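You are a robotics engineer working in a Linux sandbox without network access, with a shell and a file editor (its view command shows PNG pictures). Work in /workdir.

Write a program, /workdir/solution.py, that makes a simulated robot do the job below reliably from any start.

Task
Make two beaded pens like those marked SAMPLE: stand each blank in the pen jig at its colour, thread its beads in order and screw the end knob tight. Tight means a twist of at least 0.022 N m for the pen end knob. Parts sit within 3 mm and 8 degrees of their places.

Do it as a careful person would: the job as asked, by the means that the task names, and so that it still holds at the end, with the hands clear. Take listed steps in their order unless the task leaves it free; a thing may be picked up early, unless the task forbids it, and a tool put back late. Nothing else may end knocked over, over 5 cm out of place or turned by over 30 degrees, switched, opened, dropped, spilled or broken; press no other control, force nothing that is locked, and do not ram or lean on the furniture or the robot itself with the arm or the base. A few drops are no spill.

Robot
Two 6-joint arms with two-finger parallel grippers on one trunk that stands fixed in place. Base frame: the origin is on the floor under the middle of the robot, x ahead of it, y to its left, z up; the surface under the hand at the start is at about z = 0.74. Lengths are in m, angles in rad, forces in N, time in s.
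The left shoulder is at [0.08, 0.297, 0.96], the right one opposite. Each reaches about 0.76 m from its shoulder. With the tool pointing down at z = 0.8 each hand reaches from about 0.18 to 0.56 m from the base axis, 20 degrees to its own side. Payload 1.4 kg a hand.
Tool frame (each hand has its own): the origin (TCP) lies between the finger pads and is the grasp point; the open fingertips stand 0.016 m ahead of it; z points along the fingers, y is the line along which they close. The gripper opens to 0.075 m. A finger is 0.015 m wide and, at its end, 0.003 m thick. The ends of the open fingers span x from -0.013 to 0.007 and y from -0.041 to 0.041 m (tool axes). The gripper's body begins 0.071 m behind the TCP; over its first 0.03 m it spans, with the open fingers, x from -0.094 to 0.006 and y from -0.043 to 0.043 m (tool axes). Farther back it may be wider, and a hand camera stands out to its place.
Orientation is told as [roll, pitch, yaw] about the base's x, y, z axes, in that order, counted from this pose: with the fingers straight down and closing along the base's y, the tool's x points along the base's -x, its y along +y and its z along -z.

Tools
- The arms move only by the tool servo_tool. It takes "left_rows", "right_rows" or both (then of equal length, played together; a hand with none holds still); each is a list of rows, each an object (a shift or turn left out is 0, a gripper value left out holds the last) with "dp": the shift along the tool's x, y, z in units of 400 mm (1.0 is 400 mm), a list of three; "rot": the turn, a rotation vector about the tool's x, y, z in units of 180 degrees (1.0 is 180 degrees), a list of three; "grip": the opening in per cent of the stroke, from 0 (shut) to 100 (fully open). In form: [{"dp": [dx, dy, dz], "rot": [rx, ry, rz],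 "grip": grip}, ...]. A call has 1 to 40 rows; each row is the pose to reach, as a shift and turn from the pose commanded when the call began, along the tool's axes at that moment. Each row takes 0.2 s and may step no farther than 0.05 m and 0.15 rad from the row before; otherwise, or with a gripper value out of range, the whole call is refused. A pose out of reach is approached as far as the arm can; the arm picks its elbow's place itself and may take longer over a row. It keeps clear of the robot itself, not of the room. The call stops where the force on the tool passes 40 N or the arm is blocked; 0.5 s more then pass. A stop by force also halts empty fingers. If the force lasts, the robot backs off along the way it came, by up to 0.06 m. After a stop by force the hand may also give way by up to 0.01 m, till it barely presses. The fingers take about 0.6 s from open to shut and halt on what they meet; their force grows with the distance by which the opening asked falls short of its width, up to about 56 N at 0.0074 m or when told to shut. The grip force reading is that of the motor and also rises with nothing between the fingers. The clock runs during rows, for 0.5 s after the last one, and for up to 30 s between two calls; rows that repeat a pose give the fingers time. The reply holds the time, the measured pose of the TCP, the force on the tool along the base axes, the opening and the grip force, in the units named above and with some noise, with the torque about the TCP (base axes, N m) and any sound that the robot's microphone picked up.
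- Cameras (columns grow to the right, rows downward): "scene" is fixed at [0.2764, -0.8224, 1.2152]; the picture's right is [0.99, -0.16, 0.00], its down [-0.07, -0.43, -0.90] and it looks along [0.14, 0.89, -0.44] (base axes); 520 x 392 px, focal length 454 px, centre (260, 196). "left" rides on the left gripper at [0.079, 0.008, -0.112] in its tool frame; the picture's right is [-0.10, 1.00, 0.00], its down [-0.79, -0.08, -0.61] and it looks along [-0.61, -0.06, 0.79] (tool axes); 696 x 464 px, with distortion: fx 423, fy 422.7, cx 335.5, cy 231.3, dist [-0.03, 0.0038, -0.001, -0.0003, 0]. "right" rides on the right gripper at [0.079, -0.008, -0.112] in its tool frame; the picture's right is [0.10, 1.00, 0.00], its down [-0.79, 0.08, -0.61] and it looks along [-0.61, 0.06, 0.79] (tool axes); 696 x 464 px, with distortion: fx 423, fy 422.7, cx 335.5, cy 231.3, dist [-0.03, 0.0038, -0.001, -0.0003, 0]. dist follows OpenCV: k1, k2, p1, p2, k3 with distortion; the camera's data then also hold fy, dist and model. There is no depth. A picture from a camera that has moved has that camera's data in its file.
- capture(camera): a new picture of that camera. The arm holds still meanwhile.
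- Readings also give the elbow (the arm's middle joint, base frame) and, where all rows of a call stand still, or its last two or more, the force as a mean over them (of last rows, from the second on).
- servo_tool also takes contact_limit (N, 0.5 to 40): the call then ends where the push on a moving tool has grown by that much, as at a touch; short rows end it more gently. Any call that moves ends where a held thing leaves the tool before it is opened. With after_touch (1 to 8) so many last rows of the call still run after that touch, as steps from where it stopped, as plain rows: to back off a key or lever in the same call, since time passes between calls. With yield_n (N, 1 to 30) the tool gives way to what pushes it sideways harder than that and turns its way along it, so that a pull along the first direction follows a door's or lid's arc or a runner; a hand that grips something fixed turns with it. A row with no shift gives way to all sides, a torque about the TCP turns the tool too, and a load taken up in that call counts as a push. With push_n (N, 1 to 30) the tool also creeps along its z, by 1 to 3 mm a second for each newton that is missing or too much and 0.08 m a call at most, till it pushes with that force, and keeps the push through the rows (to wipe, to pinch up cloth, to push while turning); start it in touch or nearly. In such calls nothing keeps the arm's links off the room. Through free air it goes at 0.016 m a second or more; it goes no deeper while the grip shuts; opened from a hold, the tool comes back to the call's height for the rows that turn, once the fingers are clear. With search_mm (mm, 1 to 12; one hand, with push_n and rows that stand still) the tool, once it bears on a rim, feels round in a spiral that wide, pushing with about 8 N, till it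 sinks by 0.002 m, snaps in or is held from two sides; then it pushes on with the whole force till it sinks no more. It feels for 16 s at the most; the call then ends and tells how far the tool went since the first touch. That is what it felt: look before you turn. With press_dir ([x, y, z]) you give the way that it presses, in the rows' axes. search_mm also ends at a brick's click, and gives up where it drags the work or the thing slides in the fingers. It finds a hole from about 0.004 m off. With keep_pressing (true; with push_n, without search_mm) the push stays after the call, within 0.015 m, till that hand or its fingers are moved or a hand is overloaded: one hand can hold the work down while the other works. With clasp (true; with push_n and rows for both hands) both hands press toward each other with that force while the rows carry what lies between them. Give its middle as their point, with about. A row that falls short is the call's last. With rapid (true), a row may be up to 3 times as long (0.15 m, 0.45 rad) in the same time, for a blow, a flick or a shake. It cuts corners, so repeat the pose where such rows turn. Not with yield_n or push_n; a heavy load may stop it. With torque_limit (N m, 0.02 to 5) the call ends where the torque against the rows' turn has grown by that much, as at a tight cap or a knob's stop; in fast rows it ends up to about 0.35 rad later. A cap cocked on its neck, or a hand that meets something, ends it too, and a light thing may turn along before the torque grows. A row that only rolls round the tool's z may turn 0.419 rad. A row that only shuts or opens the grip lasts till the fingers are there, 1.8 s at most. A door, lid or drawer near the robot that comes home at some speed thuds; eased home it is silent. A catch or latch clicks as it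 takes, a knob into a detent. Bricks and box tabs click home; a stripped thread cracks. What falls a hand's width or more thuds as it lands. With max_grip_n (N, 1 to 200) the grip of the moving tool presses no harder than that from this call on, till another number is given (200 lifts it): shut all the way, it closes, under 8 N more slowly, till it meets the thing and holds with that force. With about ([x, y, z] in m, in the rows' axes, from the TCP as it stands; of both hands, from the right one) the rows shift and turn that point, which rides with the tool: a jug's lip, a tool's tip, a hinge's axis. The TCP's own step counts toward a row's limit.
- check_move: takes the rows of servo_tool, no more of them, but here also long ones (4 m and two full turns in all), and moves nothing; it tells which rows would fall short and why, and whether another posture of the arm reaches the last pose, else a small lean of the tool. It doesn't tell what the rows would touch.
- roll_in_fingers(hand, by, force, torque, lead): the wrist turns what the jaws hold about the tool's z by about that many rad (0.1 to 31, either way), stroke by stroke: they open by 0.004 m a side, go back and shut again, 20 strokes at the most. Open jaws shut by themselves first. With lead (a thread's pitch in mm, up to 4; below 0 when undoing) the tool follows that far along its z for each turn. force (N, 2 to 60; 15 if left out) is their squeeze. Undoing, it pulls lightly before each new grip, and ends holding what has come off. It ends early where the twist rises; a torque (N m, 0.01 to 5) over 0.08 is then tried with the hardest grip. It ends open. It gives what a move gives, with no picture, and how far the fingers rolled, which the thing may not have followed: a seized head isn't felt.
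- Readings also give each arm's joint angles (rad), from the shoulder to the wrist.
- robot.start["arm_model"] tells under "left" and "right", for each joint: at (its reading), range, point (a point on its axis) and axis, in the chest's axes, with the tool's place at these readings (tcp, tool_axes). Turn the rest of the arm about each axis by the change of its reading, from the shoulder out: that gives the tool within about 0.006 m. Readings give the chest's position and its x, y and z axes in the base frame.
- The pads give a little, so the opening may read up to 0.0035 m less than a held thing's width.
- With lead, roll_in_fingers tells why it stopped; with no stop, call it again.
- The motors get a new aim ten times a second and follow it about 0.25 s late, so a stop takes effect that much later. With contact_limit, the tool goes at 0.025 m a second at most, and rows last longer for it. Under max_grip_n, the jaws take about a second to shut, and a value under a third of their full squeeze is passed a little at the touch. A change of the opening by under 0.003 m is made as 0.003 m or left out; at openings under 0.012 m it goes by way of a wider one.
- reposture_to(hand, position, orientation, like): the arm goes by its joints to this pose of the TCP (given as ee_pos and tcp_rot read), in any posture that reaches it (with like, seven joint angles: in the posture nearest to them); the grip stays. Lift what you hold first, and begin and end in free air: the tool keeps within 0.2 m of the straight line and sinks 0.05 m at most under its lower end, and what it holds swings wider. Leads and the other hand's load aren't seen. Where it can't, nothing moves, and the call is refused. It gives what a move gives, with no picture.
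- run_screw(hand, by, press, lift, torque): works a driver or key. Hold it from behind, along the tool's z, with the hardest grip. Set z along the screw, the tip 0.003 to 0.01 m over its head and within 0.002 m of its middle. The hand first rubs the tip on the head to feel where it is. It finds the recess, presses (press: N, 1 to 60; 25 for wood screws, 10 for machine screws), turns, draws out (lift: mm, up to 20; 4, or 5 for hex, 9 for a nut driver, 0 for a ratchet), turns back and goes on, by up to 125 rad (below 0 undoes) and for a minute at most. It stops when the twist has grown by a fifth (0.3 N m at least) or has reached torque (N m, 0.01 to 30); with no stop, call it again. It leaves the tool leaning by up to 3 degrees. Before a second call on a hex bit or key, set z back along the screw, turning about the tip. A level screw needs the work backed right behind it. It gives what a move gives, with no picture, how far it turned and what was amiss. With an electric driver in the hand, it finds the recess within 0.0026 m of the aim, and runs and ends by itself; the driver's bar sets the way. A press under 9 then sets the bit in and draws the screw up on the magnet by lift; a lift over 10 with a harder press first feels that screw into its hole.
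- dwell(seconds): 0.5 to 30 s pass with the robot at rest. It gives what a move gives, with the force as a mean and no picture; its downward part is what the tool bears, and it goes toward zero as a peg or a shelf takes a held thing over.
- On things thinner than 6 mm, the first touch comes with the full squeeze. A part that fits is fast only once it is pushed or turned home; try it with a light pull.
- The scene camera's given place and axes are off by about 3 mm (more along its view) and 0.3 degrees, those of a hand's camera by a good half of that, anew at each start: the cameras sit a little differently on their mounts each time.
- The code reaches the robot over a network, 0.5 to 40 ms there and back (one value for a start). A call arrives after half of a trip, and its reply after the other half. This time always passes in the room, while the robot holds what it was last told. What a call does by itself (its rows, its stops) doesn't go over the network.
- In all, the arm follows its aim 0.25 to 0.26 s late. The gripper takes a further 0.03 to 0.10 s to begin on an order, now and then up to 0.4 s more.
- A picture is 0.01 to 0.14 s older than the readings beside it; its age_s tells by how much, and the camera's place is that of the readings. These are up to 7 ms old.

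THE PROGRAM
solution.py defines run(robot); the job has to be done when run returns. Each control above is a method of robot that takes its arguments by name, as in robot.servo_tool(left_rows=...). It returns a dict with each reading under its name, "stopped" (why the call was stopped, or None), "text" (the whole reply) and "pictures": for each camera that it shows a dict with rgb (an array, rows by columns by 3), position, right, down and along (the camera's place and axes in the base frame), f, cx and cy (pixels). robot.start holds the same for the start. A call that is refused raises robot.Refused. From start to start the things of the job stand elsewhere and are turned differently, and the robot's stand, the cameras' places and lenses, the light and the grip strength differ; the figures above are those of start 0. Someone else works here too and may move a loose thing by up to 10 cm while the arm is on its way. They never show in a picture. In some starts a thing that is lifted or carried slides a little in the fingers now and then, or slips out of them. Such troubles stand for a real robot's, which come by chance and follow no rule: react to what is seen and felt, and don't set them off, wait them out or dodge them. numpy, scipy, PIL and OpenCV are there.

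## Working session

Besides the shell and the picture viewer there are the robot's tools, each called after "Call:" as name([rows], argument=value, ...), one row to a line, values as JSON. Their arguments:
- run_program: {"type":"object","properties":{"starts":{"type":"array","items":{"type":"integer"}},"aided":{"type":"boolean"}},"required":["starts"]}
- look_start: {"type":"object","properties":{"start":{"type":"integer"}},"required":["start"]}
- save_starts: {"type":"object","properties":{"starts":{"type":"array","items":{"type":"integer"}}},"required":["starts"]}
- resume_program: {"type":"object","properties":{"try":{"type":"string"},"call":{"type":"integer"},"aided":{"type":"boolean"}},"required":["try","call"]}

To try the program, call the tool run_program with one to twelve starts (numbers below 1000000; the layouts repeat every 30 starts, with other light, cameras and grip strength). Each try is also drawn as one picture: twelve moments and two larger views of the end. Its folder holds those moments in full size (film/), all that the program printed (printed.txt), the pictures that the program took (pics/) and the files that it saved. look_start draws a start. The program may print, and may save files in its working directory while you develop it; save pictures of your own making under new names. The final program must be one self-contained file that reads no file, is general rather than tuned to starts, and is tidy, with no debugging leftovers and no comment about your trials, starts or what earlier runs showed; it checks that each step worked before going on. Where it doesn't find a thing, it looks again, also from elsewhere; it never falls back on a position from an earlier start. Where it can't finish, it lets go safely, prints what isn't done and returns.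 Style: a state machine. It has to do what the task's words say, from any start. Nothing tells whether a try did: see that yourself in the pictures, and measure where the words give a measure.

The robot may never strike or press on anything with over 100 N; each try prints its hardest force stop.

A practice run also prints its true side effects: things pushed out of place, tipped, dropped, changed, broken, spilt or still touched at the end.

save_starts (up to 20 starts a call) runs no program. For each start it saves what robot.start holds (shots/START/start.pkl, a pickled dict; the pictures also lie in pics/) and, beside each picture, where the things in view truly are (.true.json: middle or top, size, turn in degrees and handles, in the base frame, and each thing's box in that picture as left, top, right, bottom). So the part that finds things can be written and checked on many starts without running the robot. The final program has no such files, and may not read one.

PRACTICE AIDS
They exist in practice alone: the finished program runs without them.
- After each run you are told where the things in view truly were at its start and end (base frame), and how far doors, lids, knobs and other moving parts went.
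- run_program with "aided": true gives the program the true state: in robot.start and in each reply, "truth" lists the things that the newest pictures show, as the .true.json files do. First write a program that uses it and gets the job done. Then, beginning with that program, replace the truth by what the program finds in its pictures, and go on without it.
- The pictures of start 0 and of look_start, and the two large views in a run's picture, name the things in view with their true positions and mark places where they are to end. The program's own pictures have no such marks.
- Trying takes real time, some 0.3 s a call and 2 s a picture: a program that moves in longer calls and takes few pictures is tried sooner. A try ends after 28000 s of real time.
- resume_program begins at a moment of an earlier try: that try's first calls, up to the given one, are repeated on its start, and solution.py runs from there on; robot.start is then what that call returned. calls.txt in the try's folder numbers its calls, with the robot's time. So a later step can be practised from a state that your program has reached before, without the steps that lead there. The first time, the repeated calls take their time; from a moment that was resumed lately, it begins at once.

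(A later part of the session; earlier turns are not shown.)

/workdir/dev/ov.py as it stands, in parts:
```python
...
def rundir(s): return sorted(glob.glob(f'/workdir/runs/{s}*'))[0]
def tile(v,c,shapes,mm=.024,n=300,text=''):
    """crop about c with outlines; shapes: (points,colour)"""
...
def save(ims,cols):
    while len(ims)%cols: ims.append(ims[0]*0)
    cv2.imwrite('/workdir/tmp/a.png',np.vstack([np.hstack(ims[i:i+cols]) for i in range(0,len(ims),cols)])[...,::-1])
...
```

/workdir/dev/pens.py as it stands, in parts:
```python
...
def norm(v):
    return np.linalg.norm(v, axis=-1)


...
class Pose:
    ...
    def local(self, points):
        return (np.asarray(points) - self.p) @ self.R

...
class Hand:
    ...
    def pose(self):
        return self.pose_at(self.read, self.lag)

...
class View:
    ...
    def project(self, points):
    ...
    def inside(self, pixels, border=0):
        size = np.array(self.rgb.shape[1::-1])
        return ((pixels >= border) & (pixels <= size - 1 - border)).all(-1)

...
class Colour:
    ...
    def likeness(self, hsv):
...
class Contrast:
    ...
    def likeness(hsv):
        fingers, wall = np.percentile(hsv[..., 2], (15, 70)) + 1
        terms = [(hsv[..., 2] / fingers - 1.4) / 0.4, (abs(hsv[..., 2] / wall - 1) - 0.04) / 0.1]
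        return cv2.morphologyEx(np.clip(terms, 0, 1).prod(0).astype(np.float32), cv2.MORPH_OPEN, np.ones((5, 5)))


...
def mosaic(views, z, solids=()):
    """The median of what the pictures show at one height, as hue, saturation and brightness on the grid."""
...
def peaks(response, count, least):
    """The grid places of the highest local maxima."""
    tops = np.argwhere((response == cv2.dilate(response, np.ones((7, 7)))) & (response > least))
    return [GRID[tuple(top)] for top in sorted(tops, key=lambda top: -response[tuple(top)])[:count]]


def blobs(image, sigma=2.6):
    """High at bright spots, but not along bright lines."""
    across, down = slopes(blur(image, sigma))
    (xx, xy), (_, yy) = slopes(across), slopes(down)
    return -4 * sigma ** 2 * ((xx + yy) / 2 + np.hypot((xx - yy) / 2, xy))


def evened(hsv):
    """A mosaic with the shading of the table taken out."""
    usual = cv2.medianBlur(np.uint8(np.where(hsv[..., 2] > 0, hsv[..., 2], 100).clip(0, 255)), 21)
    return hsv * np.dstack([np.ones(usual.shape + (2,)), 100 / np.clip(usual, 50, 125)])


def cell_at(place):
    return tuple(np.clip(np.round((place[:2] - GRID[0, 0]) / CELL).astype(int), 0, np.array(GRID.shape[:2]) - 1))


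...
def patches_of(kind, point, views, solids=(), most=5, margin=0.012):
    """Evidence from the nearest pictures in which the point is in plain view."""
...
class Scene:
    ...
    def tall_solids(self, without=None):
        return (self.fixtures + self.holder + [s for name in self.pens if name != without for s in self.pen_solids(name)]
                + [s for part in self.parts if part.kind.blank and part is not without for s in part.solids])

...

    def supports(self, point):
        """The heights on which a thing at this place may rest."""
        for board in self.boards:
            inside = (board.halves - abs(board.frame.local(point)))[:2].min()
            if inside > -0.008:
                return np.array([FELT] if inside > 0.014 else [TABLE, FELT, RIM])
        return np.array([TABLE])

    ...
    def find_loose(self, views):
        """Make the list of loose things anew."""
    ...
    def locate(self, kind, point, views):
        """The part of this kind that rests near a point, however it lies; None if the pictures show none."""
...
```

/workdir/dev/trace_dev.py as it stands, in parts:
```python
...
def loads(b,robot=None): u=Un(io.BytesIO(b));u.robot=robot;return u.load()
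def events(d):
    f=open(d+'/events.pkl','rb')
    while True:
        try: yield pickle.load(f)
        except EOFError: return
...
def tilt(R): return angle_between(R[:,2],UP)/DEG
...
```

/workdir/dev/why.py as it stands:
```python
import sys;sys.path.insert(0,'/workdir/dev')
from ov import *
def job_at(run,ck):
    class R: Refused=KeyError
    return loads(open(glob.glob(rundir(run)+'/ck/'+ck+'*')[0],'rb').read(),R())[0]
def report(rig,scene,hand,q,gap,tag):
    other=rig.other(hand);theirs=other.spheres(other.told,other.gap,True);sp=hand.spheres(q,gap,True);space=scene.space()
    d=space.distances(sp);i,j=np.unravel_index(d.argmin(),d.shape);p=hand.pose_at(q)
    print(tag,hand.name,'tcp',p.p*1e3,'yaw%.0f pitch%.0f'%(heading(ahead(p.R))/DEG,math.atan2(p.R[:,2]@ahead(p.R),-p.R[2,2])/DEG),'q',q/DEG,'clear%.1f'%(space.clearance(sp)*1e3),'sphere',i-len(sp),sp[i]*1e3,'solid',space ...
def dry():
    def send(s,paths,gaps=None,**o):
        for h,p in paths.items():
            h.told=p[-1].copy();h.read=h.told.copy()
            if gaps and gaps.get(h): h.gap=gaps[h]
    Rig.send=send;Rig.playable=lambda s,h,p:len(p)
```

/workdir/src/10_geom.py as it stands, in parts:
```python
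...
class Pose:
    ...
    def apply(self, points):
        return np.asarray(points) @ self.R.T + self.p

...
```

```bash
cd /workdir; cat src/70_plan.py
```

```text
# ---------------------------------------------------------------- planning

PITCHES = np.arange(20, 101, 5) * DEG       # at which the fingers can bring a part to the jig
BLANK_HOLDS = (0.023, 0.062, 0.09)          # on the barrel, and on the rod if that is out of reach
YAW_STEP = 7 * DEG
BACK_OFF = 0.04


def holding(point, R):
    return Pose(point - R @ GRIP, R)


def ahead(R):
    """The level direction in which a tool with these axes faces."""
    return unit(np.cross(R[:, 1], UP))


def headings(hand, pitch, points, space, gap, theirs):
    """The headings from which a hand can bring its grip to these points and back off from the last, each with its merit."""
    radial = heading(points[0] - hand.base)
    found = {}
    for turn in np.arange(-15, 16) * YAW_STEP:
        R = attitude(radial + turn, pitch)
        joints = [hand.joints_for(holding(point, R), 0.1) for point in points]
        if all(q is not None for q in joints):
            spheres = hand.spheres(joints[-1], gap)
            room = min(space.clearance(np.vstack([spheres, spheres - np.r_[BACK_OFF * ahead(R), 0]])),
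                       separation(spheres, theirs) - 0.006)
            if room > 0.005:
                found[radial + turn] = (25 * min(room, 0.02) + 2 * min(0.4, *map(hand.freedom, joints))
                                        - 150 * hand.strain(joints[-1]) - 0.3 * abs(turn))
    return found


def headings_from(hand, pose, centre, space, theirs):
    """The steps of a clockwise turn of the tool about an upright axis, as far as it is free, to a sixth of a turn."""
    turns = []
    for turn in -np.arange(1, 9) * YAW_STEP:
        q = hand.joints_for(pose.turned(rot_z(turn), centre), 0.07)
        if q is None or min(space.clearance(hand.spheres(q, 0.03)), separation(hand.spheres(q, 0.03), theirs)) < 0.003:
            break
        turns.append(turn)
    if not turns:
        raise Setback(f'the {hand.name} hand has no room to turn')
    return turns


def longest_stroke(yaws):
    """The first and the last heading of the longest clockwise run, of at most a third of a turn."""
    runs = [(first, last) for i, last in enumerate(yaws) for steps, first in enumerate(yaws[i:i + 18])
            if first - last < (steps + 0.5) * YAW_STEP]
    return max(runs, key=lambda run: run[0] - run[1] - 0.01 * abs(sum(run) / 2 - np.mean(yaws)), default=(0, 0))


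@dataclass
class Grasp:
    hand: Hand
    pose: Pose                  # of the tool, measured from the part's origin along the base axes
    width: float
    end: int                    # the end of the part that goes first
    delivery: np.ndarray        # the tool's axes at the jig; None where the part has to be set down first
    gap: float = FULL_GAP
    slack: float = 0.0          # the room around the open fingers


class Planner:
    """Chooses hands and poses that reach and keep clear of everything."""

    def __init__(self, rig, scene):
        self.rig, self.scene = rig, scene

    def resting(self, hand):
        other = self.rig.other(hand)
        return other.spheres(other.rest, FULL_GAP)

    def delivery(self, hand, pitch, name, kind, hold):
        """The merit of the best way to bring a part to its pen at this pitch, and the tool's axes; None if there is none."""
        low = STANDING + hold if kind.blank else TIP + kind.height / 2 - (0.004 if kind is KNOB else 0.02)
        points = [self.scene.on_axis(name, low + rise) for rise in (0.075 if kind.blank else 0.045, 0)]
        space = self.scene.space(name) if kind.blank else Space(self.scene.tall_solids(name))
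        found = headings(hand, pitch, points, space, 0.036, self.resting(hand))
        if not found:
            return None
        if kind is not KNOB:
            yaw = max(found, key=found.get)
            return found[yaw], attitude(yaw, pitch)
        first, last = longest_stroke(list(found))
        return (min(first - last, 1.6) + 0.3 * found[first], attitude(first, pitch)) if first - last > 0.9 else None

    def facing(self, hand, held, name):
        """The tool's axes for bringing a part, as it is held, to its pen; None if it has to be grasped anew."""
        x, y, z = held.axis
        pitch = math.atan2(-x, -z)
        if abs(y) > 0.25 or not PITCHES[0] - 0.1 < pitch < PITCHES[-1] + 0.1:
            return None
        best = self.delivery(hand, pitch, name, held.kind, held.pose.local(GRIP)[2])

    @staticmethod
    def closing_axes(part):
        """The directions across the bore along which the fingers can close on a part."""
        if part.kind.square:
            axes = [sign * part.pose.R[:, i] for i in (0, 1) for sign in (-1, 1)]
        else:
            flat = unit(np.cross(part.axis, UP + [1e-3, 0, 0]))
            axes = [rot_exp(turn * part.axis) @ flat for turn in np.arange(0, 360, 10) * DEG]
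        return [axis for axis in axes if abs(axis[2]) < 0.45]

    def direct_options(self, part, name):
        """Grasps with which the part can go straight to its pen, each with its merit."""
        deliveries = {}
        for y, end, pitch in itertools.product(self.closing_axes(part), part.kind.bores or (-1,), PITCHES):
            up = -end * part.axis
            R = np.array([np.cross(y, up), y, up]).T @ attitude(0, pitch)
            for hand, hold in itertools.product(self.rig.hands, BLANK_HOLDS if part.kind.blank else (0,)):
                option = self.option(hand, part, R, hold, end)
                if option:
                    key = hand, pitch, name, part.kind, hold
                    if key not in deliveries:
                        deliveries[key] = self.delivery(*key)
                    if deliveries[key]:
                        yield option[0] + deliveries[key][0], dataclasses.replace(option[1], delivery=deliveries[key][1])

    def any_options(self, part):
        """All grasps that may lift the part, each with its merit."""
        axes = self.closing_axes(part)
        if part.kind.points is BALL:
            axes = [attitude(turn * DEG, 0, roll * DEG)[:, 1] for turn in range(0, 360, 15) for roll in (0, -13, 13, -24, 24)]
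        elif abs(part.axis[2]) < 0.6 and not part.kind.blank:
            axes += [part.axis, -part.axis]
        for y, pitch, hand in itertools.product(axes, np.arange(-30, 61, 5) * DEG, self.rig.hands):
            forward = unit(np.cross(y, UP))
            option = self.option(hand, part, np.array([forward, y, np.cross(forward, y)]).T @ attitude(0, pitch), 0, -1)
            if option:
                yield option

    def option(self, hand, part, R, hold, end):
        """A grasp and its merit, if it is within reach."""
        pose = holding(hold * part.axis, R)
        q = hand.solve(pose.shifted(part.pose.p)) if R[2, 2] < -0.15 else None
        if q is None or hand.freedom(q) < 0.08:
            return None
        if part.kind.blank and pose.local(BLANK_TIP * part.axis)[2] < -0.05:
            return None
        on_rod = hold > BLANK_COLLAR
        width = 0.003 if on_rod else np.ptp(part.kind.points @ part.pose.R.T @ R[:, 1])
        pitch = math.atan2(R[:, 2] @ ahead(R), -R[2, 2])
        merit = (2 * min(hand.freedom(q), 0.35) - 200 * hand.strain(q) - 2 * abs(R[2, 1]) - 15 * hold
                 - 0.5 * abs(pitch - (1.0 if part.kind.blank and part.upright else 0.45))
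                 - 0.15 * abs(wrap(heading(ahead(R)) - heading(part.pose.p - hand.base))))
        return merit, Grasp(hand, pose, width, end, None)

    def fit_in(self, grasp, part, space, slack, stretch):
        """The grasp, raised or drawn back till the open fingers have slack all round; None if they would lose their hold first."""
        hand, R = grasp.hand, grasp.pose.R
        corners = part.kind.points @ part.pose.R.T
        reach = corners @ R[:, 1]
        touch = 0.0 if part.kind.points is BALL else corners[reach > reach.max() - 0.5 * MM, 2].max()
        most = 2 * MM if part.kind.blank and part.upright else touch + stretch
        gap = grasp.width + 2 * slack + (0.016 if part.kind.blank else 0.004)
        origin = self.scene.seat(part)
        joints = [hand.joints_for(grasp.pose.shifted(origin + rise * UP), 0.06) for rise in (0, lift_of(part))]
        if any(q is None for q in joints):
            return None
        spheres = hand.spheres(joints[0], gap)
        spheres[:, 3] += 4 * MM * (spheres[:, 3] > 0.0095)
        if separation(spheres, self.resting(hand)) < 0.02:
            return None
        spheres = spheres[(space.distances(spheres).min(1) < 0.008) | (spheres[:, 2] - spheres[:, 3] < TABLE + 0.002)]
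        shaken = np.vstack([spheres + np.r_[slack * rot_z(turn) @ ahead(R), 0] for turn in np.arange(4) * 90 * DEG])
        for back in (0, 2 * MM, 4 * MM) if grasp.delivery is None else (0,):
            for rise in np.arange(4 * MM if part.kind.square else MM, most + 1e-6, 0.8 * MM):
                shift = rise * UP - back * ahead(R)
                if max((touch * UP - shift) @ R[:, ::2] + [MM, 0]) > stretch:
                    break
                if not len(shaken) or space.clearance(shaken + np.r_[shift, 0]) > 0.4 * MM:
                    return dataclasses.replace(grasp, pose=grasp.pose.shifted(shift), gap=gap, slack=slack)
        return None

    def in_sight(self, grasp, part):
        eye = (grasp.pose @ grasp.hand.mount).p + 0.02 * UP
        beam = np.c_[part.pose.p + np.linspace(0.2, 0.9, 15)[:, None] * eye, np.full(15, 0.004)]
        return Space(self.scene.tall_solids(part)).clearance(beam, False) > 0

    def grasps(self, part, name, direct_only=False):
        """Unlike grasps of a part, the best first; a roomy one that needs a second grasp is preferred to a very tight direct one."""
        space = self.scene.space(part)
        ranked, found = {}, []
        for direct, slack, stretch in ((1, 5, 3), (1, 3, 3), (0, 4, 3), (1, 1.5, 4.5), (0, 1.5, 4.5), (1, 0.3, 6), (0, 0.3, 6)):
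            if not direct and (direct_only or part.kind.blank and part.upright):
                continue
            if direct not in ranked:
                options = self.direct_options(part, name) if direct else self.any_options(part)
                ranked[direct] = [grasp for _, grasp in
                                  sorted(options, key=lambda option: -option[0] - 0.8 * self.in_sight(option[1], part))]
            for grasp in ranked[direct]:
                if all(old.hand is not grasp.hand or norm(rot_log(old.pose.R.T @ grasp.pose.R)) > 0.5 for old in found):
                    grasp = self.fit_in(grasp, part, space, slack * MM, stretch * MM)
                    if grasp:
                        found.append(grasp)
                        yield grasp

    def grasp(self, part, name, direct_only=False):
        return next(self.grasps(part, name, direct_only), None)

    def hemmed_in(self, part, name, recipes):
        """Whether the finished pens would leave the fingers too little room for a part, and less than there is now."""
        if min(norm(level(part.pose.p - hole)) for hole in self.scene.holes.values()) > 0.2:
            return False
        finished = copy.copy(self.scene)
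        finished.pens = {name: recipe[:-1] for name, recipe in recipes.items()}
        later = Planner(self.rig, finished).grasp(part, name)
        if later and later.slack > 2 * MM:
            return False
        now = self.grasp(part, name)
        return bool(now) and (not later or later.slack < now.slack)

    def set_down(self, hand, held, name):
        """A tool pose that rests the held part on a free spot, if possible so that it can go to its pen from there."""
        space = self.scene.space()
        spots = np.array([(x, y, TABLE + 0.002, 0) for x in np.arange(0.3, 0.46, 0.015) for y in np.arange(-0.2, 0.21, 0.02)])
        worth = np.minimum(space.distances(spots).min(1), 0.06) - 0.15 * norm(spots[:, :2] - [0.35, 0])
        tool = hand.pose
        part = tool @ held.pose
        ups = [] if held.kind.square else [unit(np.cross(part.R[:, 2], np.cross(part.R[:, 2], tool.R[:, 2])))]
        if not held.kind.blank:
            ups += [UP] + [sign * part.R[:, i] for sign in (-1, 1) for i in ((0, 1, 2) if held.kind.square else (2,))]
        options = []
        for up in ups:
            for spot, turn in itertools.product(spots[np.argsort(-worth)[:30:6], :2], np.arange(0, 360, 20) * DEG):
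                R = rot_z(turn) @ swing(up, UP) @ part.R
                placed = Part(held.kind, Pose(np.r_[spot, TABLE - (held.kind.points @ R[2]).min()], R), quality=2.0)
                pose = placed.pose @ held.pose.inverse()
                joints = [hand.joints_for(pose.shifted(rise * UP), 0.1) for rise in (0.004, 0.06)]
                if all(q is not None for q in joints):
                    spheres = hand.spheres(joints[0], 0.04, loaded=True)
                    room = min(space.clearance(spheres, False), separation(spheres, self.resting(hand)) - 0.02)
                    drop = max(0.0, -Space().clearance(hand.spheres(joints[0], 0.04)))
                    if room > 0.006 and drop < 0.012:
                        merit = (placed.upright - 2 * held.kind.unsteadiness(R[None])[0] + 20 * min(room, 0.03)
                                 + min(hand.freedom(joints[0]), 0.4) - 400 * drop)
                        options.append((merit, pose.shifted(drop * UP), placed))
        if not options:
            raise Setback(f'no free spot for the {held.kind.name}')
        options.sort(key=lambda option: -option[0])
        good = (option for option in options[:36:3] if self.grasp(option[2], name, direct_only=True))
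        return next(good, options[0])[1:]

    def screwing(self, name):
        """The hand that turns the knob, its pitch and stroke, and the pose in which the other holds the barrel."""
        space = Space(self.scene.tall_solids(name))
        knob = [self.scene.on_axis(name, TIP + rise) for rise in (0.035, 0.002)]
        barrel = self.scene.on_axis(name, JIG_TOP + 0.0145)
        options = []
        for worker, pitch in itertools.product(self.rig.hands, np.array([62, 66, 70]) * DEG):
            holder = self.rig.other(worker)
            holds = headings(holder, pitch, [barrel], self.scene.space(name), 0.036, self.resting(holder))
            for yaw in sorted(holds, key=holds.get)[::-1][:8:2]:
                hold = holding(barrel - 0.0035 * ahead(attitude(yaw, pitch)), attitude(yaw, pitch))
                q = holder.joints_for(hold)
                if q is None:
                    continue
                for slope in np.array([25, 35, 45, 60]) * DEG:
                    yaws = headings(worker, slope, knob, space, 0.03, holder.spheres(q, 0.034))
                    first, last = longest_stroke([own for own in yaws if (own - yaw) * holder.side > 25 * DEG])
                    merit = first - last + 0.5 * holds[yaw] + 5 * pitch - 0.4 * abs(slope - 0.6)
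                    options.append((merit, worker, slope, first, last, hold))
        options = [option for option in options if option[3] - option[4] > 0.5]
        if not options:
            raise Setback(f'no room to screw the {name} pen tight')
        return max(options, key=lambda option: option[0])[1:]


def lift_of(part):
    """How far a part is raised to get it clear of its place."""
    return 0.075 if part.kind.blank else 0.05
```

```bash
cd /workdir/dev; cat > tspot.py <<'EOF'
from why import *
# tspot.py run call x y z : crops of the survey pictures about a point
run,call=sys.argv[1],int(sys.argv[2]);pt=np.array([float(v) for v in sys.argv[3:6]])
for c,st,name,b,r in events(rundir(run)):
    if name=='find_loose' and c>=call:
        a,k=loads(b);scene,views=a;break
print(c,{k:v*1e3 for k,v in scene.holes.items()})
ims=[]
for v in sorted(views,key=lambda v:norm(v.camera.p-pt)):
    if v.camera.local(pt)[2]>.05 and v.inside(v.project(pt),5):
        ims.append(tile(v,pt,[(pt[None],(0,255,0))],.06,250,text=f'{norm(v.camera.p-pt)*1e3:.0f}'))
save(ims[:18],6)
EOF
rm -f ../tmp/a.png; python tspot.py 052_start59 0 0.543 -0.014 0.750
```

```text
43 {'pink': array([546.5,  94.3, 790. ]), 'teal': array([547.1,  24.5, 790. ])}
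```

View /workdir/tmp/a.png

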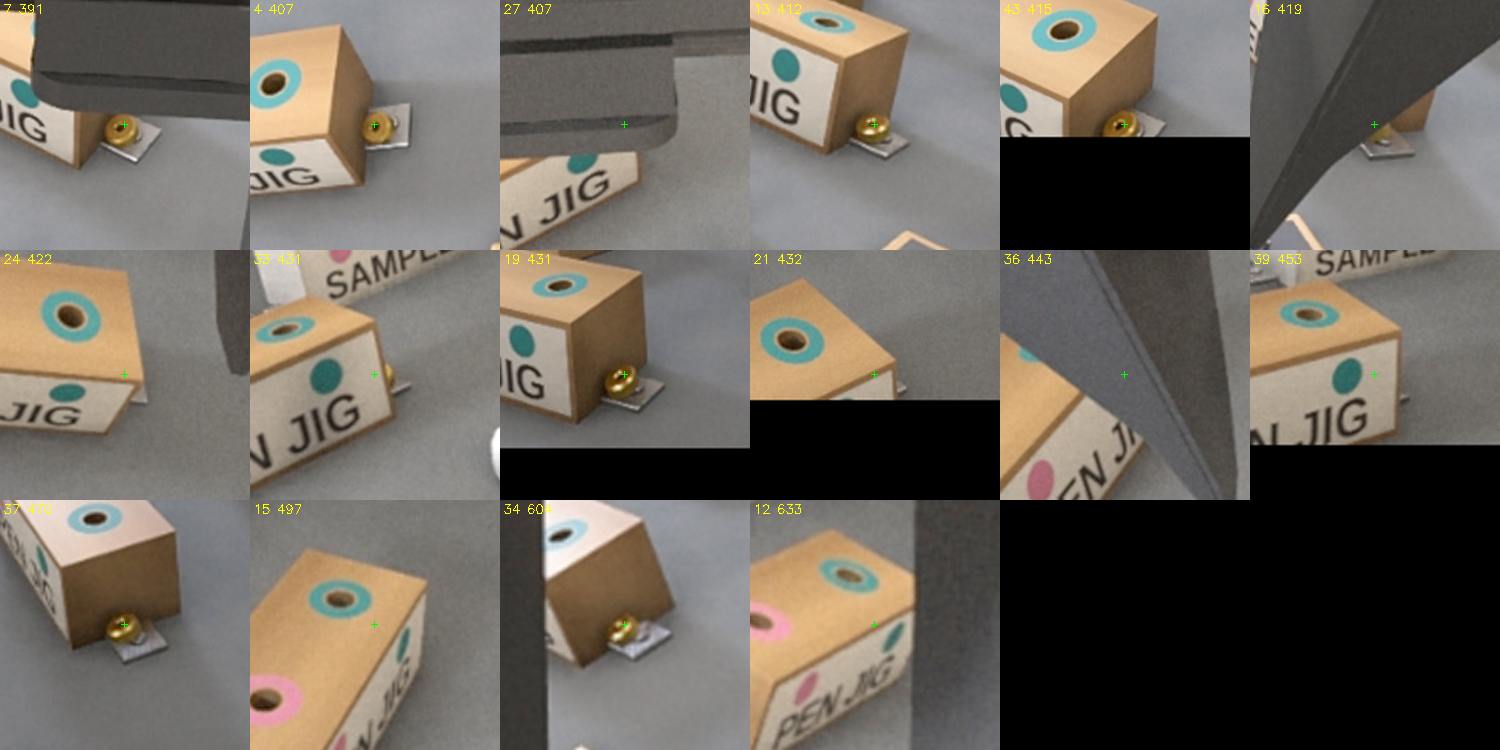

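View /workdir/runs/052_start59/film.png

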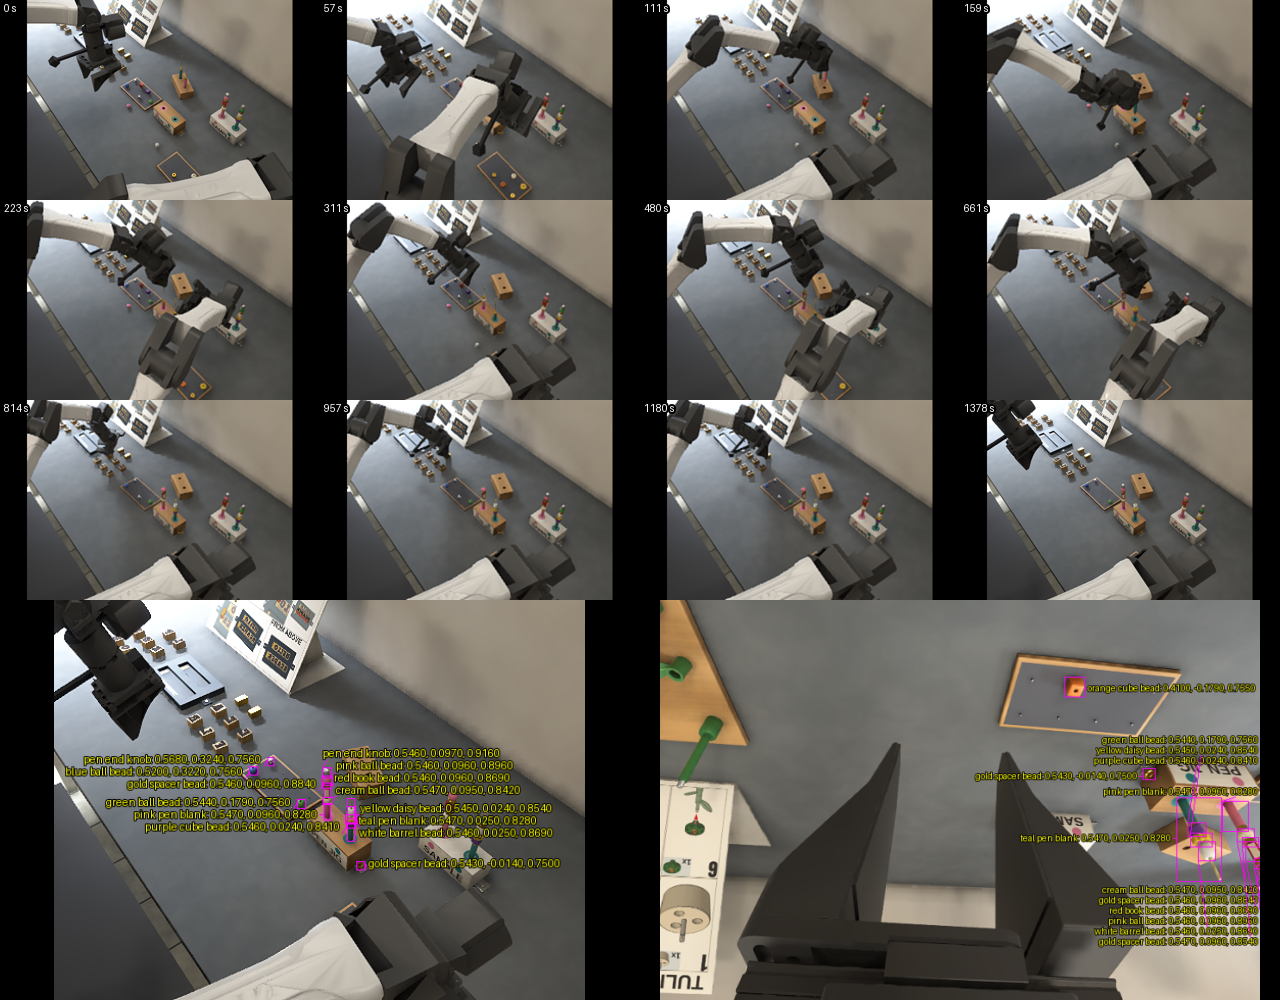

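```bash
cd /workdir/dev; cat > tspot2.py <<'EOF'
from why import *
run,call=sys.argv[1],int(sys.argv[2]);pt=np.array([float(v) for v in sys.argv[3:6]]);kind=SING['k:'+sys.argv[6]]
ims=[]
for c,st,name,b,r in events(rundir(run)):
    if name=='find_loose' and c>=call:
        a,k=loads(b);scene,views=a
        if len(ims)>=15: break
        scene.find_loose(views)
        layers=[mosaic(views,z,scene.tall_solids()) for z in (RIM,TABLE+.006)]
        resp=np.max([blobs(kind.colour.likeness(evened(l))) for l in layers],0);i,j=cell_at(pt)
        pk=peaks(resp,30,.1);print(c,'resp',resp[i-3:i+4,j-3:j+4].max(),[n for n,p in enumerate(pk) if norm(p-pt[:2])<.01],'supports',scene.supports(pt))
        p=scene.locate(kind,pt,views);print(p and (p.quality,p.pose.p*1e3,tilt(p.pose.R)),[(q.kind.name,round(q.quality,2)) for q in scene.parts if norm(q.pose.p-pt)<.02])
        for l in layers: ims.append(cv2.resize(np.uint8(np.clip(cv2.cvtColor(np.float32(l),cv2.COLOR_HSV2RGB)*1.3,0,255))[i-25:i+25,j-25:j+25][::-1,::-1],(250,250),interpolation=0))
        for v in [v for v in sorted(views,key=lambda v:norm(v.camera.p-pt)) if patches_of(kind,pt,[v],scene.tall_solids())][:3]:
            ims.append(tile(v,pt,[(s.corners,(0,255,255)) for s in scene.fixtures[2:4]]+([(p.pose.apply(kind.points),(0,255,0))] if p else []),.04,250))
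save(ims,5)
EOF
rm -f ../tmp/a.png; python tspot2.py 052_start59 0 0.543 -0.014 0.750 "gold spacer"; grep -n "class Solid" -A62 ../src/10_geom.py ../src/30_rig.py | cut -d- -f3- | head -120
```

```text
43 resp -0.0 [] supports [0.7]
(np.float64(0.9937072291156099), array([542.5, -13.6, 746.3]), 0.0) []
697 resp -0.0 [] supports [0.7]
(np.float64(1.1753433982142851), array([542.5, -12.5, 745.6]), 0.0) []
797 resp -0.0 [] supports [0.7]
(np.float64(1.1808288891228194), array([542.1, -11.9, 745.6]), 0.0) []
```

View /workdir/tmp/a.png

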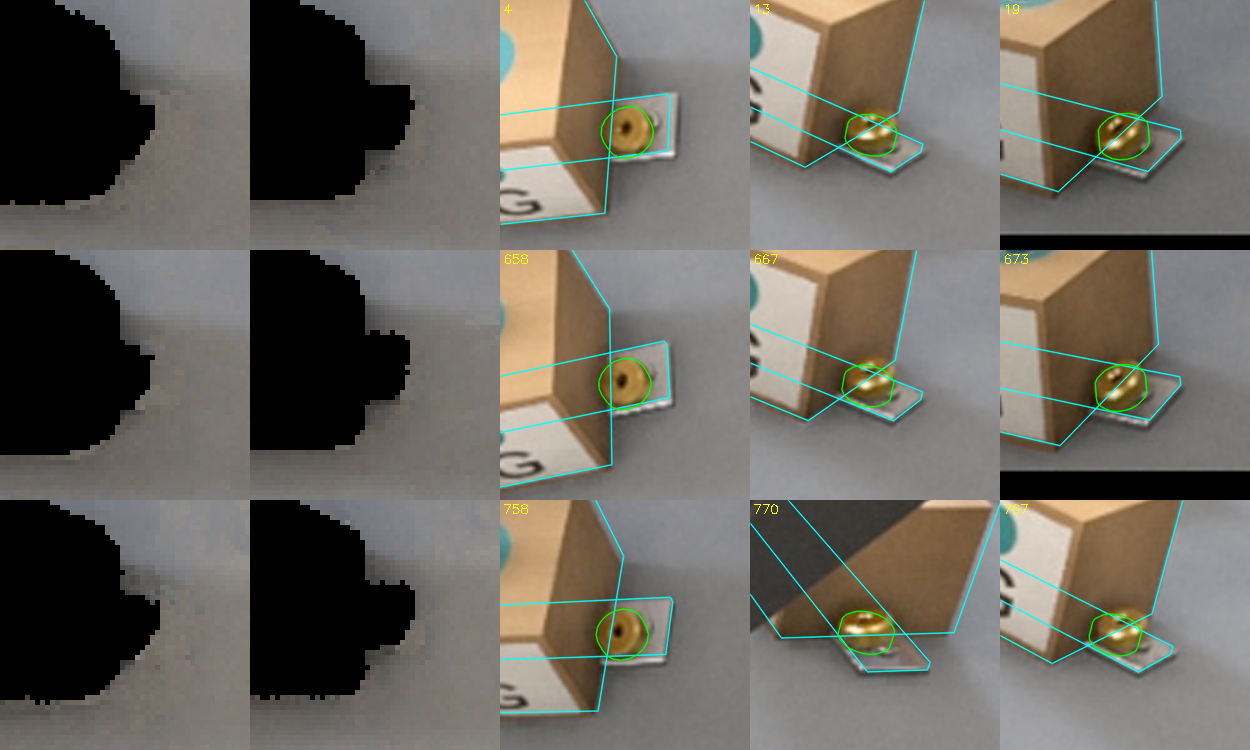

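```bash
cd /workdir; for r in runs/039* runs/04[139]* runs/05*; do f=$r/log.txt; [ -f $f ] || f=$r/printed.txt; echo "$(basename $r): $(grep -h '^[a-z_]*: \|SOUND' $f | grep -v Traceback | sed 's/  */ /g' | cut -c1-60 | uniq -c | sed 's/  */ /g' | tr '\n' ';' | cut -c1-330)"; done
```

```text
039_start61: 
039_start62: 
039_start63:  1 pick: no free way for the right hand;
039_start65:  2 thread: the gold spacer does not go on the rod; 1 pick: the gold spacer is no longer where it was;
039_start70: 
039_start76:  1 pick: no free way for the left hand; 1 SOUND 984 heard: thud; 2 tighten: the fingers did not close on the knob of the pink p; 1 pick: the fingers cannot get at the end knob; 1 pick: the fingers did not close on the end knob as expected;
039_start78:  1 inspect: the cream ball is no longer where it was; 1 SOUND 953 heard: thud; 2 tighten: the fingers did not close on the knob of the teal p; 2 pick: the fingers did not close on the end knob as expected;
039_start97:  2 thread: the red book does not go on the rod; 1 thread: the white barrel is not on its place; 2 inspect: no white barrel is in view;
041_start41:  2 thread: the cream ball is not held as it should be; 4 set_down: no free spot for the cream ball;
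041_start47: 
041_start50:  5 pick: the teal blank is no longer where it was; 1 pick: the gold spacer is no longer where it was;
041_start52:  1 inspect: the end knob is no longer where it was;
043_start36:  4 pick: the fingers cannot get at the end knob; 1 inspect: no end knob is in view;
043_start42:  1 stand: the teal blank did not go into the jig; 1 inspect: the pink ball is no longer where it was; 1 tighten: row 1 steps farther than a row can; nothing moved; 1 recover: the left hand was stopped: it fell short;
043_start43:  5 stand: the teal blank did not go into the jig;
043_start44: 
043_start45:  2 start_knob: the rod of the pink pen is not seen; 1 SOUND 731 heard: thud; 1 set_down: the left hand was stopped: stopped in row 19 (left; 1 start_knob: the rod of the teal pen is not seen; 1 start_knob: the green ball is not seen under the knob; 1 pick: the left hand was stopped: stopped in row 7 (left hand;
043_start49:  1 inspect: the white barrel is no longer where it was; 1 inspect: no yellow daisy is in view;
049_start34: 
049_start38: 
049_start39:  1 survey: the pink sample is not seen clearly;
049_start51:  1 pick: the right hand was stopped; 1 pick: the fingers did not close on the gold spacer as expect;
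049_start53:  1 thread: the white barrel does not go on the rod;
049_start54:  1 pick: the fingers did not close on the gold spacer as expect; 2 thread: the rod of the teal pen is not seen; 1 thread: the rod of the pink pen is not seen; 1 thread: the rod of the teal pen is not seen; 1 inspect: no cream ball is in view;
049_start55:  1 survey: the pink sample is not seen clearly; 1 inspect: the gold spacer is no longer where it was; 1 pick: the fingers did not close on the gold spacer as expect; 1 SOUND 686 heard: thud, thud; 1 thread: the right hand was stopped: stopped in row 30 (right; 1 SOUND 687 heard: thud; 3 inspect: no gold spacer is in view;
049_start56: 
050_start51:  1 time: 382.9; 1 left_ee_pos: [0.2882, 0.3293, 0.999]; 1 left_tcp_rot: [0.0, -0.298, 0.0]; 1 left_contact_force: [0.5, 0.2, 0.0]; 1 left_wrist_torque: [0.01, 0.02, -0.02]; 1 left_finger_gap: 0.0328; 1 left_grip_force: 0.0; 1 left_elbow: [0.011, 0.293, 1.215]; 1 right_ee_pos: [0.5558, -0.1142, 0.7778]; 1 right_tcp_rot: [-0.131, 
051_start57:  3 pick: the fingers did not close on the end knob as expected;
051_start58:  1 inspect: the pink ball is no longer where it was;
052_start59:  5 inspect: no gold spacer is in view;
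052_start66: 
052_start71:  1 thread: the cream ball does not go on the rod;
052_start73: 
052_start75: 
052_start80:  1 inspect: the gold spacer is no longer where it was; 2 pick: the end knob is no longer where it was;
052_start81: 
052_start84: 
052_start85:  1 inspect: the pink ball is no longer where it was;
052_start87:  1 inspect: the gold spacer is no longer where it was; 1 SOUND 848 heard: thud; 1 thread: the pink ball is not on its place; 4 inspect: no pink ball is in view;
```

```bash
cd /workdir; cat src/30_rig.py; grep -n "class Solid" -A70 src/20_arm.py | cut -d- -f2- | head -110
```

```text
# ---------------------------------------------------------------- pictures and motion

class View:
    """A picture, the pose of its camera and where the hands were."""

    def __init__(self, picture, name, hands):
        self.name = name
        self.rgb = np.asarray(picture['rgb'])
        self.focal = np.array([picture['f'], picture.get('fy', picture['f'])])
        self.centre = np.array([picture['cx'], picture['cy']])
        self.dist = np.array(picture.get('dist', np.zeros(5)), float)
        axes = Rotation.from_matrix(np.array([picture[k] for k in ('right', 'down', 'along')]).T).as_matrix()
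        self.camera = Pose(np.array(picture['position'], float), axes)
        self.arms = {h.name: (h.read.copy(), h.lag, h.gap) for h in hands}
        self.tools = {}
        self.place(hands)

    def place(self, hands):
        """Work out the true poses of the tools and of the camera from the calibration."""
        for hand in hands:
            q, lag, gap = self.arms[hand.name]
            self.tools[hand.name] = (hand.pose_at(q, lag), gap)
            if hand.name == self.name:
                self.camera = self.tools[hand.name][0] @ hand.mount
                self.gain = hand.gain

    def shift(self, shift):
        tool, gap = self.tools[self.name]
        self.camera, self.tools[self.name] = self.camera.shifted(shift), (tool.shifted(shift), gap)

    def balanced(self):
        """The picture with the colour cast taken out, so that the table is a grey of 100."""
        return np.minimum(self.rgb * self.gain.astype(np.float32), np.float32(255 * self.gain.min()))

    def project(self, points):
        local = self.camera.local(points)
        xy = np.clip(local[..., :2] / np.maximum(local[..., 2:], 5 * MM), -2, 2)
        x, y = xy[..., 0], xy[..., 1]
        k1, k2, p1, p2, _ = self.dist
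        r2 = x * x + y * y
        radial = 1 + k1 * r2 + k2 * r2 * r2
        bent = np.stack([x * radial + 2 * p1 * x * y + p2 * (r2 + 2 * x * x),
                         y * radial + p1 * (r2 + 2 * y * y) + 2 * p2 * x * y], -1)
        return bent * self.focal + self.centre

    def sight(self, pixels):
        """Unit directions of pixels in the camera's axes."""
        pixels = np.asarray(pixels, float)
        xy = cv2.undistortPoints(((pixels - self.centre) / self.focal).reshape(-1, 1, 2), np.eye(3), self.dist)
        xy = xy.reshape(pixels.shape)
        return unit(np.concatenate([xy, np.ones_like(xy[..., :1])], -1))

    def rays(self, pixels):
        return self.sight(pixels) @ self.camera.R.T

    def at_height(self, pixels, z):
        rays = self.rays(pixels)
        return self.camera.p + rays * ((z - self.camera.p[2]) / np.minimum(rays[..., 2:], -1e-3))

    def scale(self, point):
        """Pixels per metre at a point."""
        return self.focal[0] / max(self.camera.local(point)[2], 0.01)

    def inside(self, pixels, border=0):
        size = np.array(self.rgb.shape[1::-1])
        return ((pixels >= border) & (pixels <= size - 1 - border)).all(-1)

    def mask(self, solids, grow=0):
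        """The pixels that these convex solids, each given by its corners, cover."""
        mask = np.zeros(self.rgb.shape[:2], np.uint8)
        for corners in solids:
            if (self.camera.local(corners)[:, 2] > 0.01).all():
                hull = cv2.convexHull(self.project(corners).astype(np.float32))
                cv2.fillConvexPoly(mask, np.int32(np.round(hull * 16)), 1, shift=4)
        if grow:
            mask = cv2.dilate(mask, cv2.getStructuringElement(cv2.MORPH_ELLIPSE, (2 * grow + 1,) * 2))
        return mask > 0

    def cover(self, grow=0, but=()):
        """The pixels that the grippers hide, but for some fingers, each given as its hand's name and its side."""
        solids = []
        for name, (tool, gap) in self.tools.items():
            own = [finger_corners(gap, sign, i, i + 2) for sign in (-1, 1) if (name, sign) not in but
                   for i in range(len(FINGER_SECTIONS) - 1)]
            own.append(np.array(list(itertools.product((-0.094, 0.009), (-0.05, 0.05), (-0.06, -0.09)))))
            if name != self.name:
                own.append(np.array(list(itertools.product((-0.075, -0.013), (-0.03, 0.03), (-0.09, -0.24)))))
            solids += [tool.apply(corners) for corners in own]
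        return self.mask(solids, grow)

    def table_colour(self):
        """The usual colour of the table in this picture; None where it shows too little of it."""
        pixels = np.moveaxis(np.mgrid[4:self.rgb.shape[1]:8, 4:self.rgb.shape[0]:8], 0, -1).reshape(-1, 2)
        x, y, _ = self.at_height(pixels, TABLE).T
        pixels = pixels[(x > 0.24) & (x < 0.74) & (abs(y) < 0.55) & ~self.cover(6)[pixels[:, 1], pixels[:, 0]]]
        return np.median(self.rgb[pixels[:, 1], pixels[:, 0]], 0) + 0.5 if len(pixels) > 100 else None


class Rig:
    """Sends joint paths to the robot as tool rows and keeps track of its readings."""

    def __init__(self, robot):
        self.robot = robot
        chest = np.array([0.0, 0.0, round(robot.start['chest position'][2], 2)])
        self.hands = [Hand('left', chest), Hand('right', chest)]
        self.left, self.right = self.hands
        self.thuds = 0      # things heard to fall
        self.note(robot.start)
        for hand in self.hands:
            hand.told = hand.read.copy()

    def other(self, hand):
        return self.right if hand is self.left else self.left

    def note(self, reply):
        self.reply = reply
        self.thuds += 'thud' in reply.get('text', '')
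        for hand in self.hands:
            R = Rotation.from_euler('xyz', reply[f'{hand.name}_tcp_rot']).as_matrix() @ FINGERS_DOWN
            pose = Pose(np.array(reply[f'{hand.name}_ee_pos'], float), R)
            q = np.array(reply[f'{hand.name}_joint angles'], float)[[0, 1, 3, 4, 5, 6]]
            tool, points, axes = hand.chain(q)
            jacobian = np.vstack([np.cross(axes, tool.p - points).T / 0.15, axes.T / 0.7, np.eye(6)])
            q += np.linalg.lstsq(jacobian, np.r_[(pose.p - tool.p) / 0.15, rot_log(R @ tool.R.T) / 0.7, np.zeros(6)],
                                 rcond=None)[0]
            if hand.read is not None:
                hand.lag = float(np.clip(hand.lag + (q[0] - hand.read[0]) / JOINT_PLAY[0], -1, 1))
            hand.read = q
            hand.gap = reply[f'{hand.name}_finger_gap']

    def look(self, name):
        return View(self.robot.capture(camera=name)['pictures'][name], name, self.hands)

    @staticmethod
    def rows(hand, path, gap=None):
        origin = hand.chain(hand.told)[0].inverse()
        steps = [origin @ hand.chain(q)[0] for q in path]
        grip = {} if gap is None else {'grip': float(np.clip(100 * gap / FULL_GAP, 0, 100))}
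        rows, last = [], np.zeros(3)
        for step in steps:
            turn = rot_log(step.R) / math.pi
            last = turn - 2 * unit(turn) if norm(turn - last) > 1.5 else turn       # no jump at half a turn
            rows.append({'dp': (step.p / 0.4).tolist(), 'rot': last.tolist(), **grip})
        return {f'{hand.name}_rows': rows}

    @staticmethod
    def short_rows(hand, reply):
        """The rows, counted from 1, of which a reply says that a hand falls short."""
        found = re.search(hand.name + r' hand (?:would fall short|out of reach)[^:]*: row ([\d, ]+)', reply['text'])
        return [int(row) for row in re.findall(r'\d+', found[1])] if found else []

    def playable(self, hand, path):
        """How many of these waypoints the robot's own guard lets a hand reach."""
        return min(self.short_rows(hand, self.robot.check_move(**self.rows(hand, path))), default=len(path) + 1) - 1

    def allows(self, hand, path):
        path = path[::-math.ceil(len(path) / 40)][::-1]
        return self.playable(hand, path) == len(path)

    def send(self, paths, gaps=None, **options):
        """Play joint paths of equal length, one row a waypoint. Returns why the robot stopped, if it did."""
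        for first in range(0, max(map(len, paths.values())), 40):
            pieces = {hand: path[first:first + 40] for hand, path in paths.items()}
            rows = collections.ChainMap(*(self.rows(hand, piece, (gaps or {}).get(hand)) for hand, piece in pieces.items()))
            self.note(self.robot.servo_tool(**rows, **options))
            short = [hand for hand in pieces if self.short_rows(hand, self.reply)]
            why = self.reply['stopped'] or short and 'it fell short'
            for hand, piece in pieces.items():
                hand.adrift |= bool(why)
                if hand in short or why and 'measured' in why:
                    hand.told = hand.read.copy()
                else:
                    hand.told = self.progress(hand, [hand.told] + piece) if why else piece[-1].copy()
            if why:
                return why
        return None

    def anchor(self, hand):
        """Command the pose at which a hand in free air is meant to be, so that later rows count from a known pose."""
        if hand.adrift:
            pose = hand.chain(hand.told)[0]
            angles = Rotation.from_matrix(pose.R @ FINGERS_DOWN).as_euler('xyz')
            with contextlib.suppress(self.robot.Refused):
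                self.note(self.robot.reposture_to(hand=hand.name, position=pose.p.tolist(), orientation=angles.tolist(),
                                                  like=list(self.reply[f'{hand.name}_joint angles'])))
                hand.adrift = False

    @staticmethod
    def progress(hand, path):
        """The point of a joint path at which a stopped hand stands."""
        fine = np.concatenate([np.linspace(a, b, 25) for a, b in zip(path, path[1:])])
        here = hand.chain(hand.read)[0].p
        return min(fine, key=lambda q: norm(hand.chain(q)[0].p - here) + 0.01 * norm(q - hand.read))

    @staticmethod
    def sweep(hand, start, end, step=0.035):
        """Waypoints on the straight joint path, each within a row's reach of the one before."""
        count = 1
        while True:
            path = list(np.linspace(start, end, count + 1))
            tools = [hand.chain(q)[0] for q in path]
            excess = max(max(norm(b.p - a.p) / step, norm(rot_log(a.R.T @ b.R)) / 0.135)
                         for a, b in zip(tools, tools[1:]))
            if excess <= 1:
                return path[1:]
            count = max(count + 1, int(count * excess))

    def move_together(self, targets, gaps=None):
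        paths = {hand: self.sweep(hand, hand.told, q) for hand, q in targets.items()}
        length = max(map(len, paths.values()))
        return self.send({hand: list(np.linspace(hand.told, q, length + 1)[1:]) for hand, q in targets.items()}, gaps)

    def route(self, hand, goal, space, gap, berth, detours):
        """Corners of a joint path to goal that keeps clear of the solids and a berth from the other arm; None if there is none.

        With detours, so many random poses near both ends are tried as well, and the way may be narrower."""
        other = self.other(hand)
        theirs = other.spheres(other.told, other.gap, loaded=True)

        def room(q):
            spheres = hand.spheres(q, gap, loaded=True)
            return min(space.clearance(spheres), separation(spheres, theirs) - berth)

        ends = [(hand.pose_at(q), room(q)) for q in (hand.told, goal)]
        margin = 0.012 if detours else 0.02

        def free(a, b):
            for q in self.sweep(hand, a, b, 0.008):
                tcp = hand.pose_at(q).p
                if room(q) < min(margin, *(left - MM + 10 * margin * norm(tcp - end.p) for end, left in ends)):
                    return False
            return True

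        corners = [hand.told, goal, hand.rest, hand.solve(Pose(np.array([0.4, 0.25 * hand.side, 1.05]), attitude(0, 0.8)))]
        poses = [end.shifted(rise * UP - back * unit(level(end.p - hand.base)))
                 for (end, _), rise, back in itertools.product(ends, (0, 0.05, 0.12, 0.23), (0, 0.06, 0.14)) if rise + back]
        poses += [Pose(end.p + 0.06 * noise[:3] + 0.03 * UP, end.R @ rot_exp(0.15 * noise[3:]))
                  for end, _ in ends for noise in np.random.default_rng(0).normal(size=(detours, 6))]
        corners += [q for q in map(hand.joints_for, poses) if q is not None and room(q) > 0.008]
        places = np.array([np.r_[hand.pose_at(q).p, 0.1 * q] for q in corners])
        cost = cdist(places, places) + 0.05
        checked = set()
        while True:
            before = shortest_path(cost, indices=0, return_predecessors=True)[1]
            if before[1] < 0:
                return None
            way = [1]
            while way[0]:
                way.insert(0, before[way[0]])
            legs = [leg for leg in zip(way, way[1:]) if leg not in checked]
            blocked = next((leg for leg in legs if not free(corners[leg[0]], corners[leg[1]]) or checked.add(leg)), None)
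            if blocked is None:
                return [corners[k] for k in way[1:]]
            cost[blocked] = cost[blocked[::-1]] = np.inf

    def travel(self, hand, goal, space, gap=None, detours=60):
        """Take a hand to goal on a free way that the robot's guard allows. False if there is none."""
        for count, berth in itertools.product(sorted({0, detours}), (0.008, 0.04)):
            corners = self.route(hand, goal, space, max(hand.gap, gap or 0), berth, count) or []
            path = [q for start, end in zip([hand.told] + corners, corners) for q in self.sweep(hand, start, end) + [end]]
            if path and self.allows(hand, path):
                stopped = self.send({hand: path}, {hand: gap})
                if stopped:
                    raise Setback(f'the {hand.name} hand was stopped: {stopped}')
                return True
        return False

    def line(self, hand, start, end, step):
        """Joint waypoints that take the tool straight from one pose to another."""
        count = max(1, math.ceil(max(norm(end.p - start.p) / step, norm(rot_log(start.R.T @ end.R)) / 0.1)))
        return [hand.reach(start.toward(end, t)) for t in np.linspace(0, 1, count + 1)[1:]]

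    def glide(self, hand, *poses, step=0.01, **options):
        path = []
        for start, end in zip((hand.aim,) + poses, poses):
            path += self.line(hand, start, end, step)
        return self.send({hand: path}, **options)

    def settle(self, hand, goal, tolerance, hop=0.016, tries=8):
        """Come down on goal again and again, aiming off by what friction took, till the tool stands there.

        Returns the goal, raised if the tool bears on something before it gets there."""
        target, above = hand.reach(goal), hand.reach(goal.shifted(hop * UP))
        bias, highs = np.zeros(6), []
        for attempt in range(tries):
            path = self.sweep(hand, hand.told, above + bias) + list(np.linspace(above, target, 3) + bias)
            if self.send({hand: path}):
                raise Setback(f'the {hand.name} hand was stopped')
            miss = hand.pose.apply(GRIP) - goal.apply(GRIP)
            if norm(miss * [1, 1, 0.35]) < tolerance * (1 + 0.15 * attempt):
                break
            highs = highs[-2:] + [miss[2]]
            if attempt >= 2 and min(highs) > 0.0015 and np.ptp(highs) < min(0.4 * min(highs), 0.0012):
                return self.settle(hand, goal.shifted((miss[2] + 0.5 * MM) * UP), tolerance, hop, tries - 1)
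            bias -= (0.8 if attempt < 2 else 0.5) * (hand.read - target)
        return goal

    def relax(self, hand):
        """Command a hand to where it stands, so that it does not spring on when its fingers move."""
        self.send({hand: [hand.read.copy()]})

    def grip(self, hand, gap, **options):
        self.send({hand: [hand.told]}, {hand: gap}, **options)

    def viewpoints(self, hand, target, space, merit, ranges, slopes, other_at=()):
        """Joint angles from which the hand's camera sees target, the best by merit(sight line, range) first, if it has any.

        They leave room for the other hand at all the poses other_at, and look past it at the first of these."""
        other = self.other(hand)
        theirs = [other.spheres(q, other.gap) for q in map(other.reach, other_at)] or [other.spheres(other.told, other.gap)]
        apart = space.distances(np.r_[target, 0.004][None])[0] > 0
        options = []
        for bearing, slope, reach in itertools.product(np.arange(0, 360, 12) * DEG, slopes, ranges):
            sight = attitude(bearing, math.pi / 2 - slope)
            worth = merit(sight[:, 2], reach)
            if worth is None:
                continue
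            for dip, lean in itertools.product((0.15, -0.08, -0.3), (0, -0.45, 0.45)):
                R = sight @ rot_z(lean) @ rot_y(dip - math.asin(hand.mount.R[0, 2]))
                pose = Pose(target - reach * sight[:, 2] - R @ hand.mount.p, R)
                q = hand.solve(pose)
                if q is not None and hand.freedom(q) > 0.12:
                    cost = 0.1 * (abs(lean) + abs(dip)) + 0.03 * norm(q - hand.told) + 120 * hand.strain(q)
                    options.append((worth - cost, pose, sight[:, 2], reach))
        options.sort(key=lambda option: -option[0])
        for first in range(0, len(options), 150):
            posts = []
            for worth, pose, sight, reach in options[first:first + 150]:
                q = hand.joints_for(pose)
                beam = np.array([(*(target - d * sight), 0.004 + 0.03 * d) for d in np.arange(0.01, reach, 0.006)])
                if q is not None and (space.distances(beam)[:, apart] > 0).all() and separation(beam[4:], theirs[0]) > 0:
                    spheres = hand.spheres(q, FULL_GAP)
                    berth = min(separation(spheres, each) for each in theirs)
                    if berth > 0.025 and space.clearance(spheres) > 0.015:
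                        posts.append((worth + 15 * min(berth, 0.055), q))
            yield from (q for _, q in sorted(posts, key=lambda post: -post[0]))

177:class Solid:
    """An upright box, grown sideways by a radius; with no length and width it is a cylinder."""
    x: float
    y: float
    low: float
    high: float
    radius: float = 0.0
    length: float = 0.0
    width: float = 0.0
    yaw: float = 0.0

    @classmethod
    def around(cls, points):
        (x, y), (length, width), degrees = cv2.minAreaRect(np.float32(points[:, :2]))
        return cls(x, y, points[:, 2].min(), points[:, 2].max(), 0.0, length, width, degrees * DEG)

    @property
    def frame(self):
        return Pose(np.array([self.x, self.y, (self.low + self.high) / 2]), rot_z(self.yaw))

    @property
    def halves(self):
        return np.array([self.length / 2 + self.radius, self.width / 2 + self.radius, (self.high - self.low) / 2])

    @property
    def corners(self):
        return self.frame.apply(np.array(list(itertools.product((-1, 1), repeat=3))) * self.halves)

    def may_hide(self, point, eye):
        """False where the point and the eye lie outside the same face."""
        a, b = self.frame.local([point, eye])
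        return not ((np.minimum(abs(a), abs(b)) > self.halves) & (a * b > 0)).any()


class Space:
    """The table and the solids on it."""

    def __init__(self, solids=()):
        rows = [(s.x, s.y, s.low, s.high, s.radius, s.length / 2, s.width / 2, s.yaw) for s in solids]
        self.solids = np.array(rows).reshape(-1, 8)

    def distances(self, spheres):
        """How far each sphere is from each solid."""
        x, y, low, high, radius, length, width, yaw = self.solids.T
        dx, dy, z = spheres[:, :1] - x, spheres[:, 1:2] - y, spheres[:, 2:3]
        along, across = abs(dx * np.cos(yaw) + dy * np.sin(yaw)) - length, abs(dy * np.cos(yaw) - dx * np.sin(yaw)) - width
        side = np.hypot(np.maximum(along, 0), np.maximum(across, 0)) + np.minimum(np.maximum(along, across), 0) - radius
        over = np.maximum(z - high, low - z)
        return np.hypot(np.maximum(side, 0), np.maximum(over, 0)) + np.minimum(np.maximum(side, over), 0) - spheres[:, 3:]

    def clearance(self, spheres, table=True):
        floor = (spheres[:, 2] - spheres[:, 3]).min() - TABLE if table else 1.0
        return min(floor, self.distances(spheres).min(initial=1.0))


def separation(a, b):
    """The smallest gap between two sets of spheres."""
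    return (cdist(a[:, :3], b[:, :3]) - a[:, 3:] - b[:, 3]).min()
```

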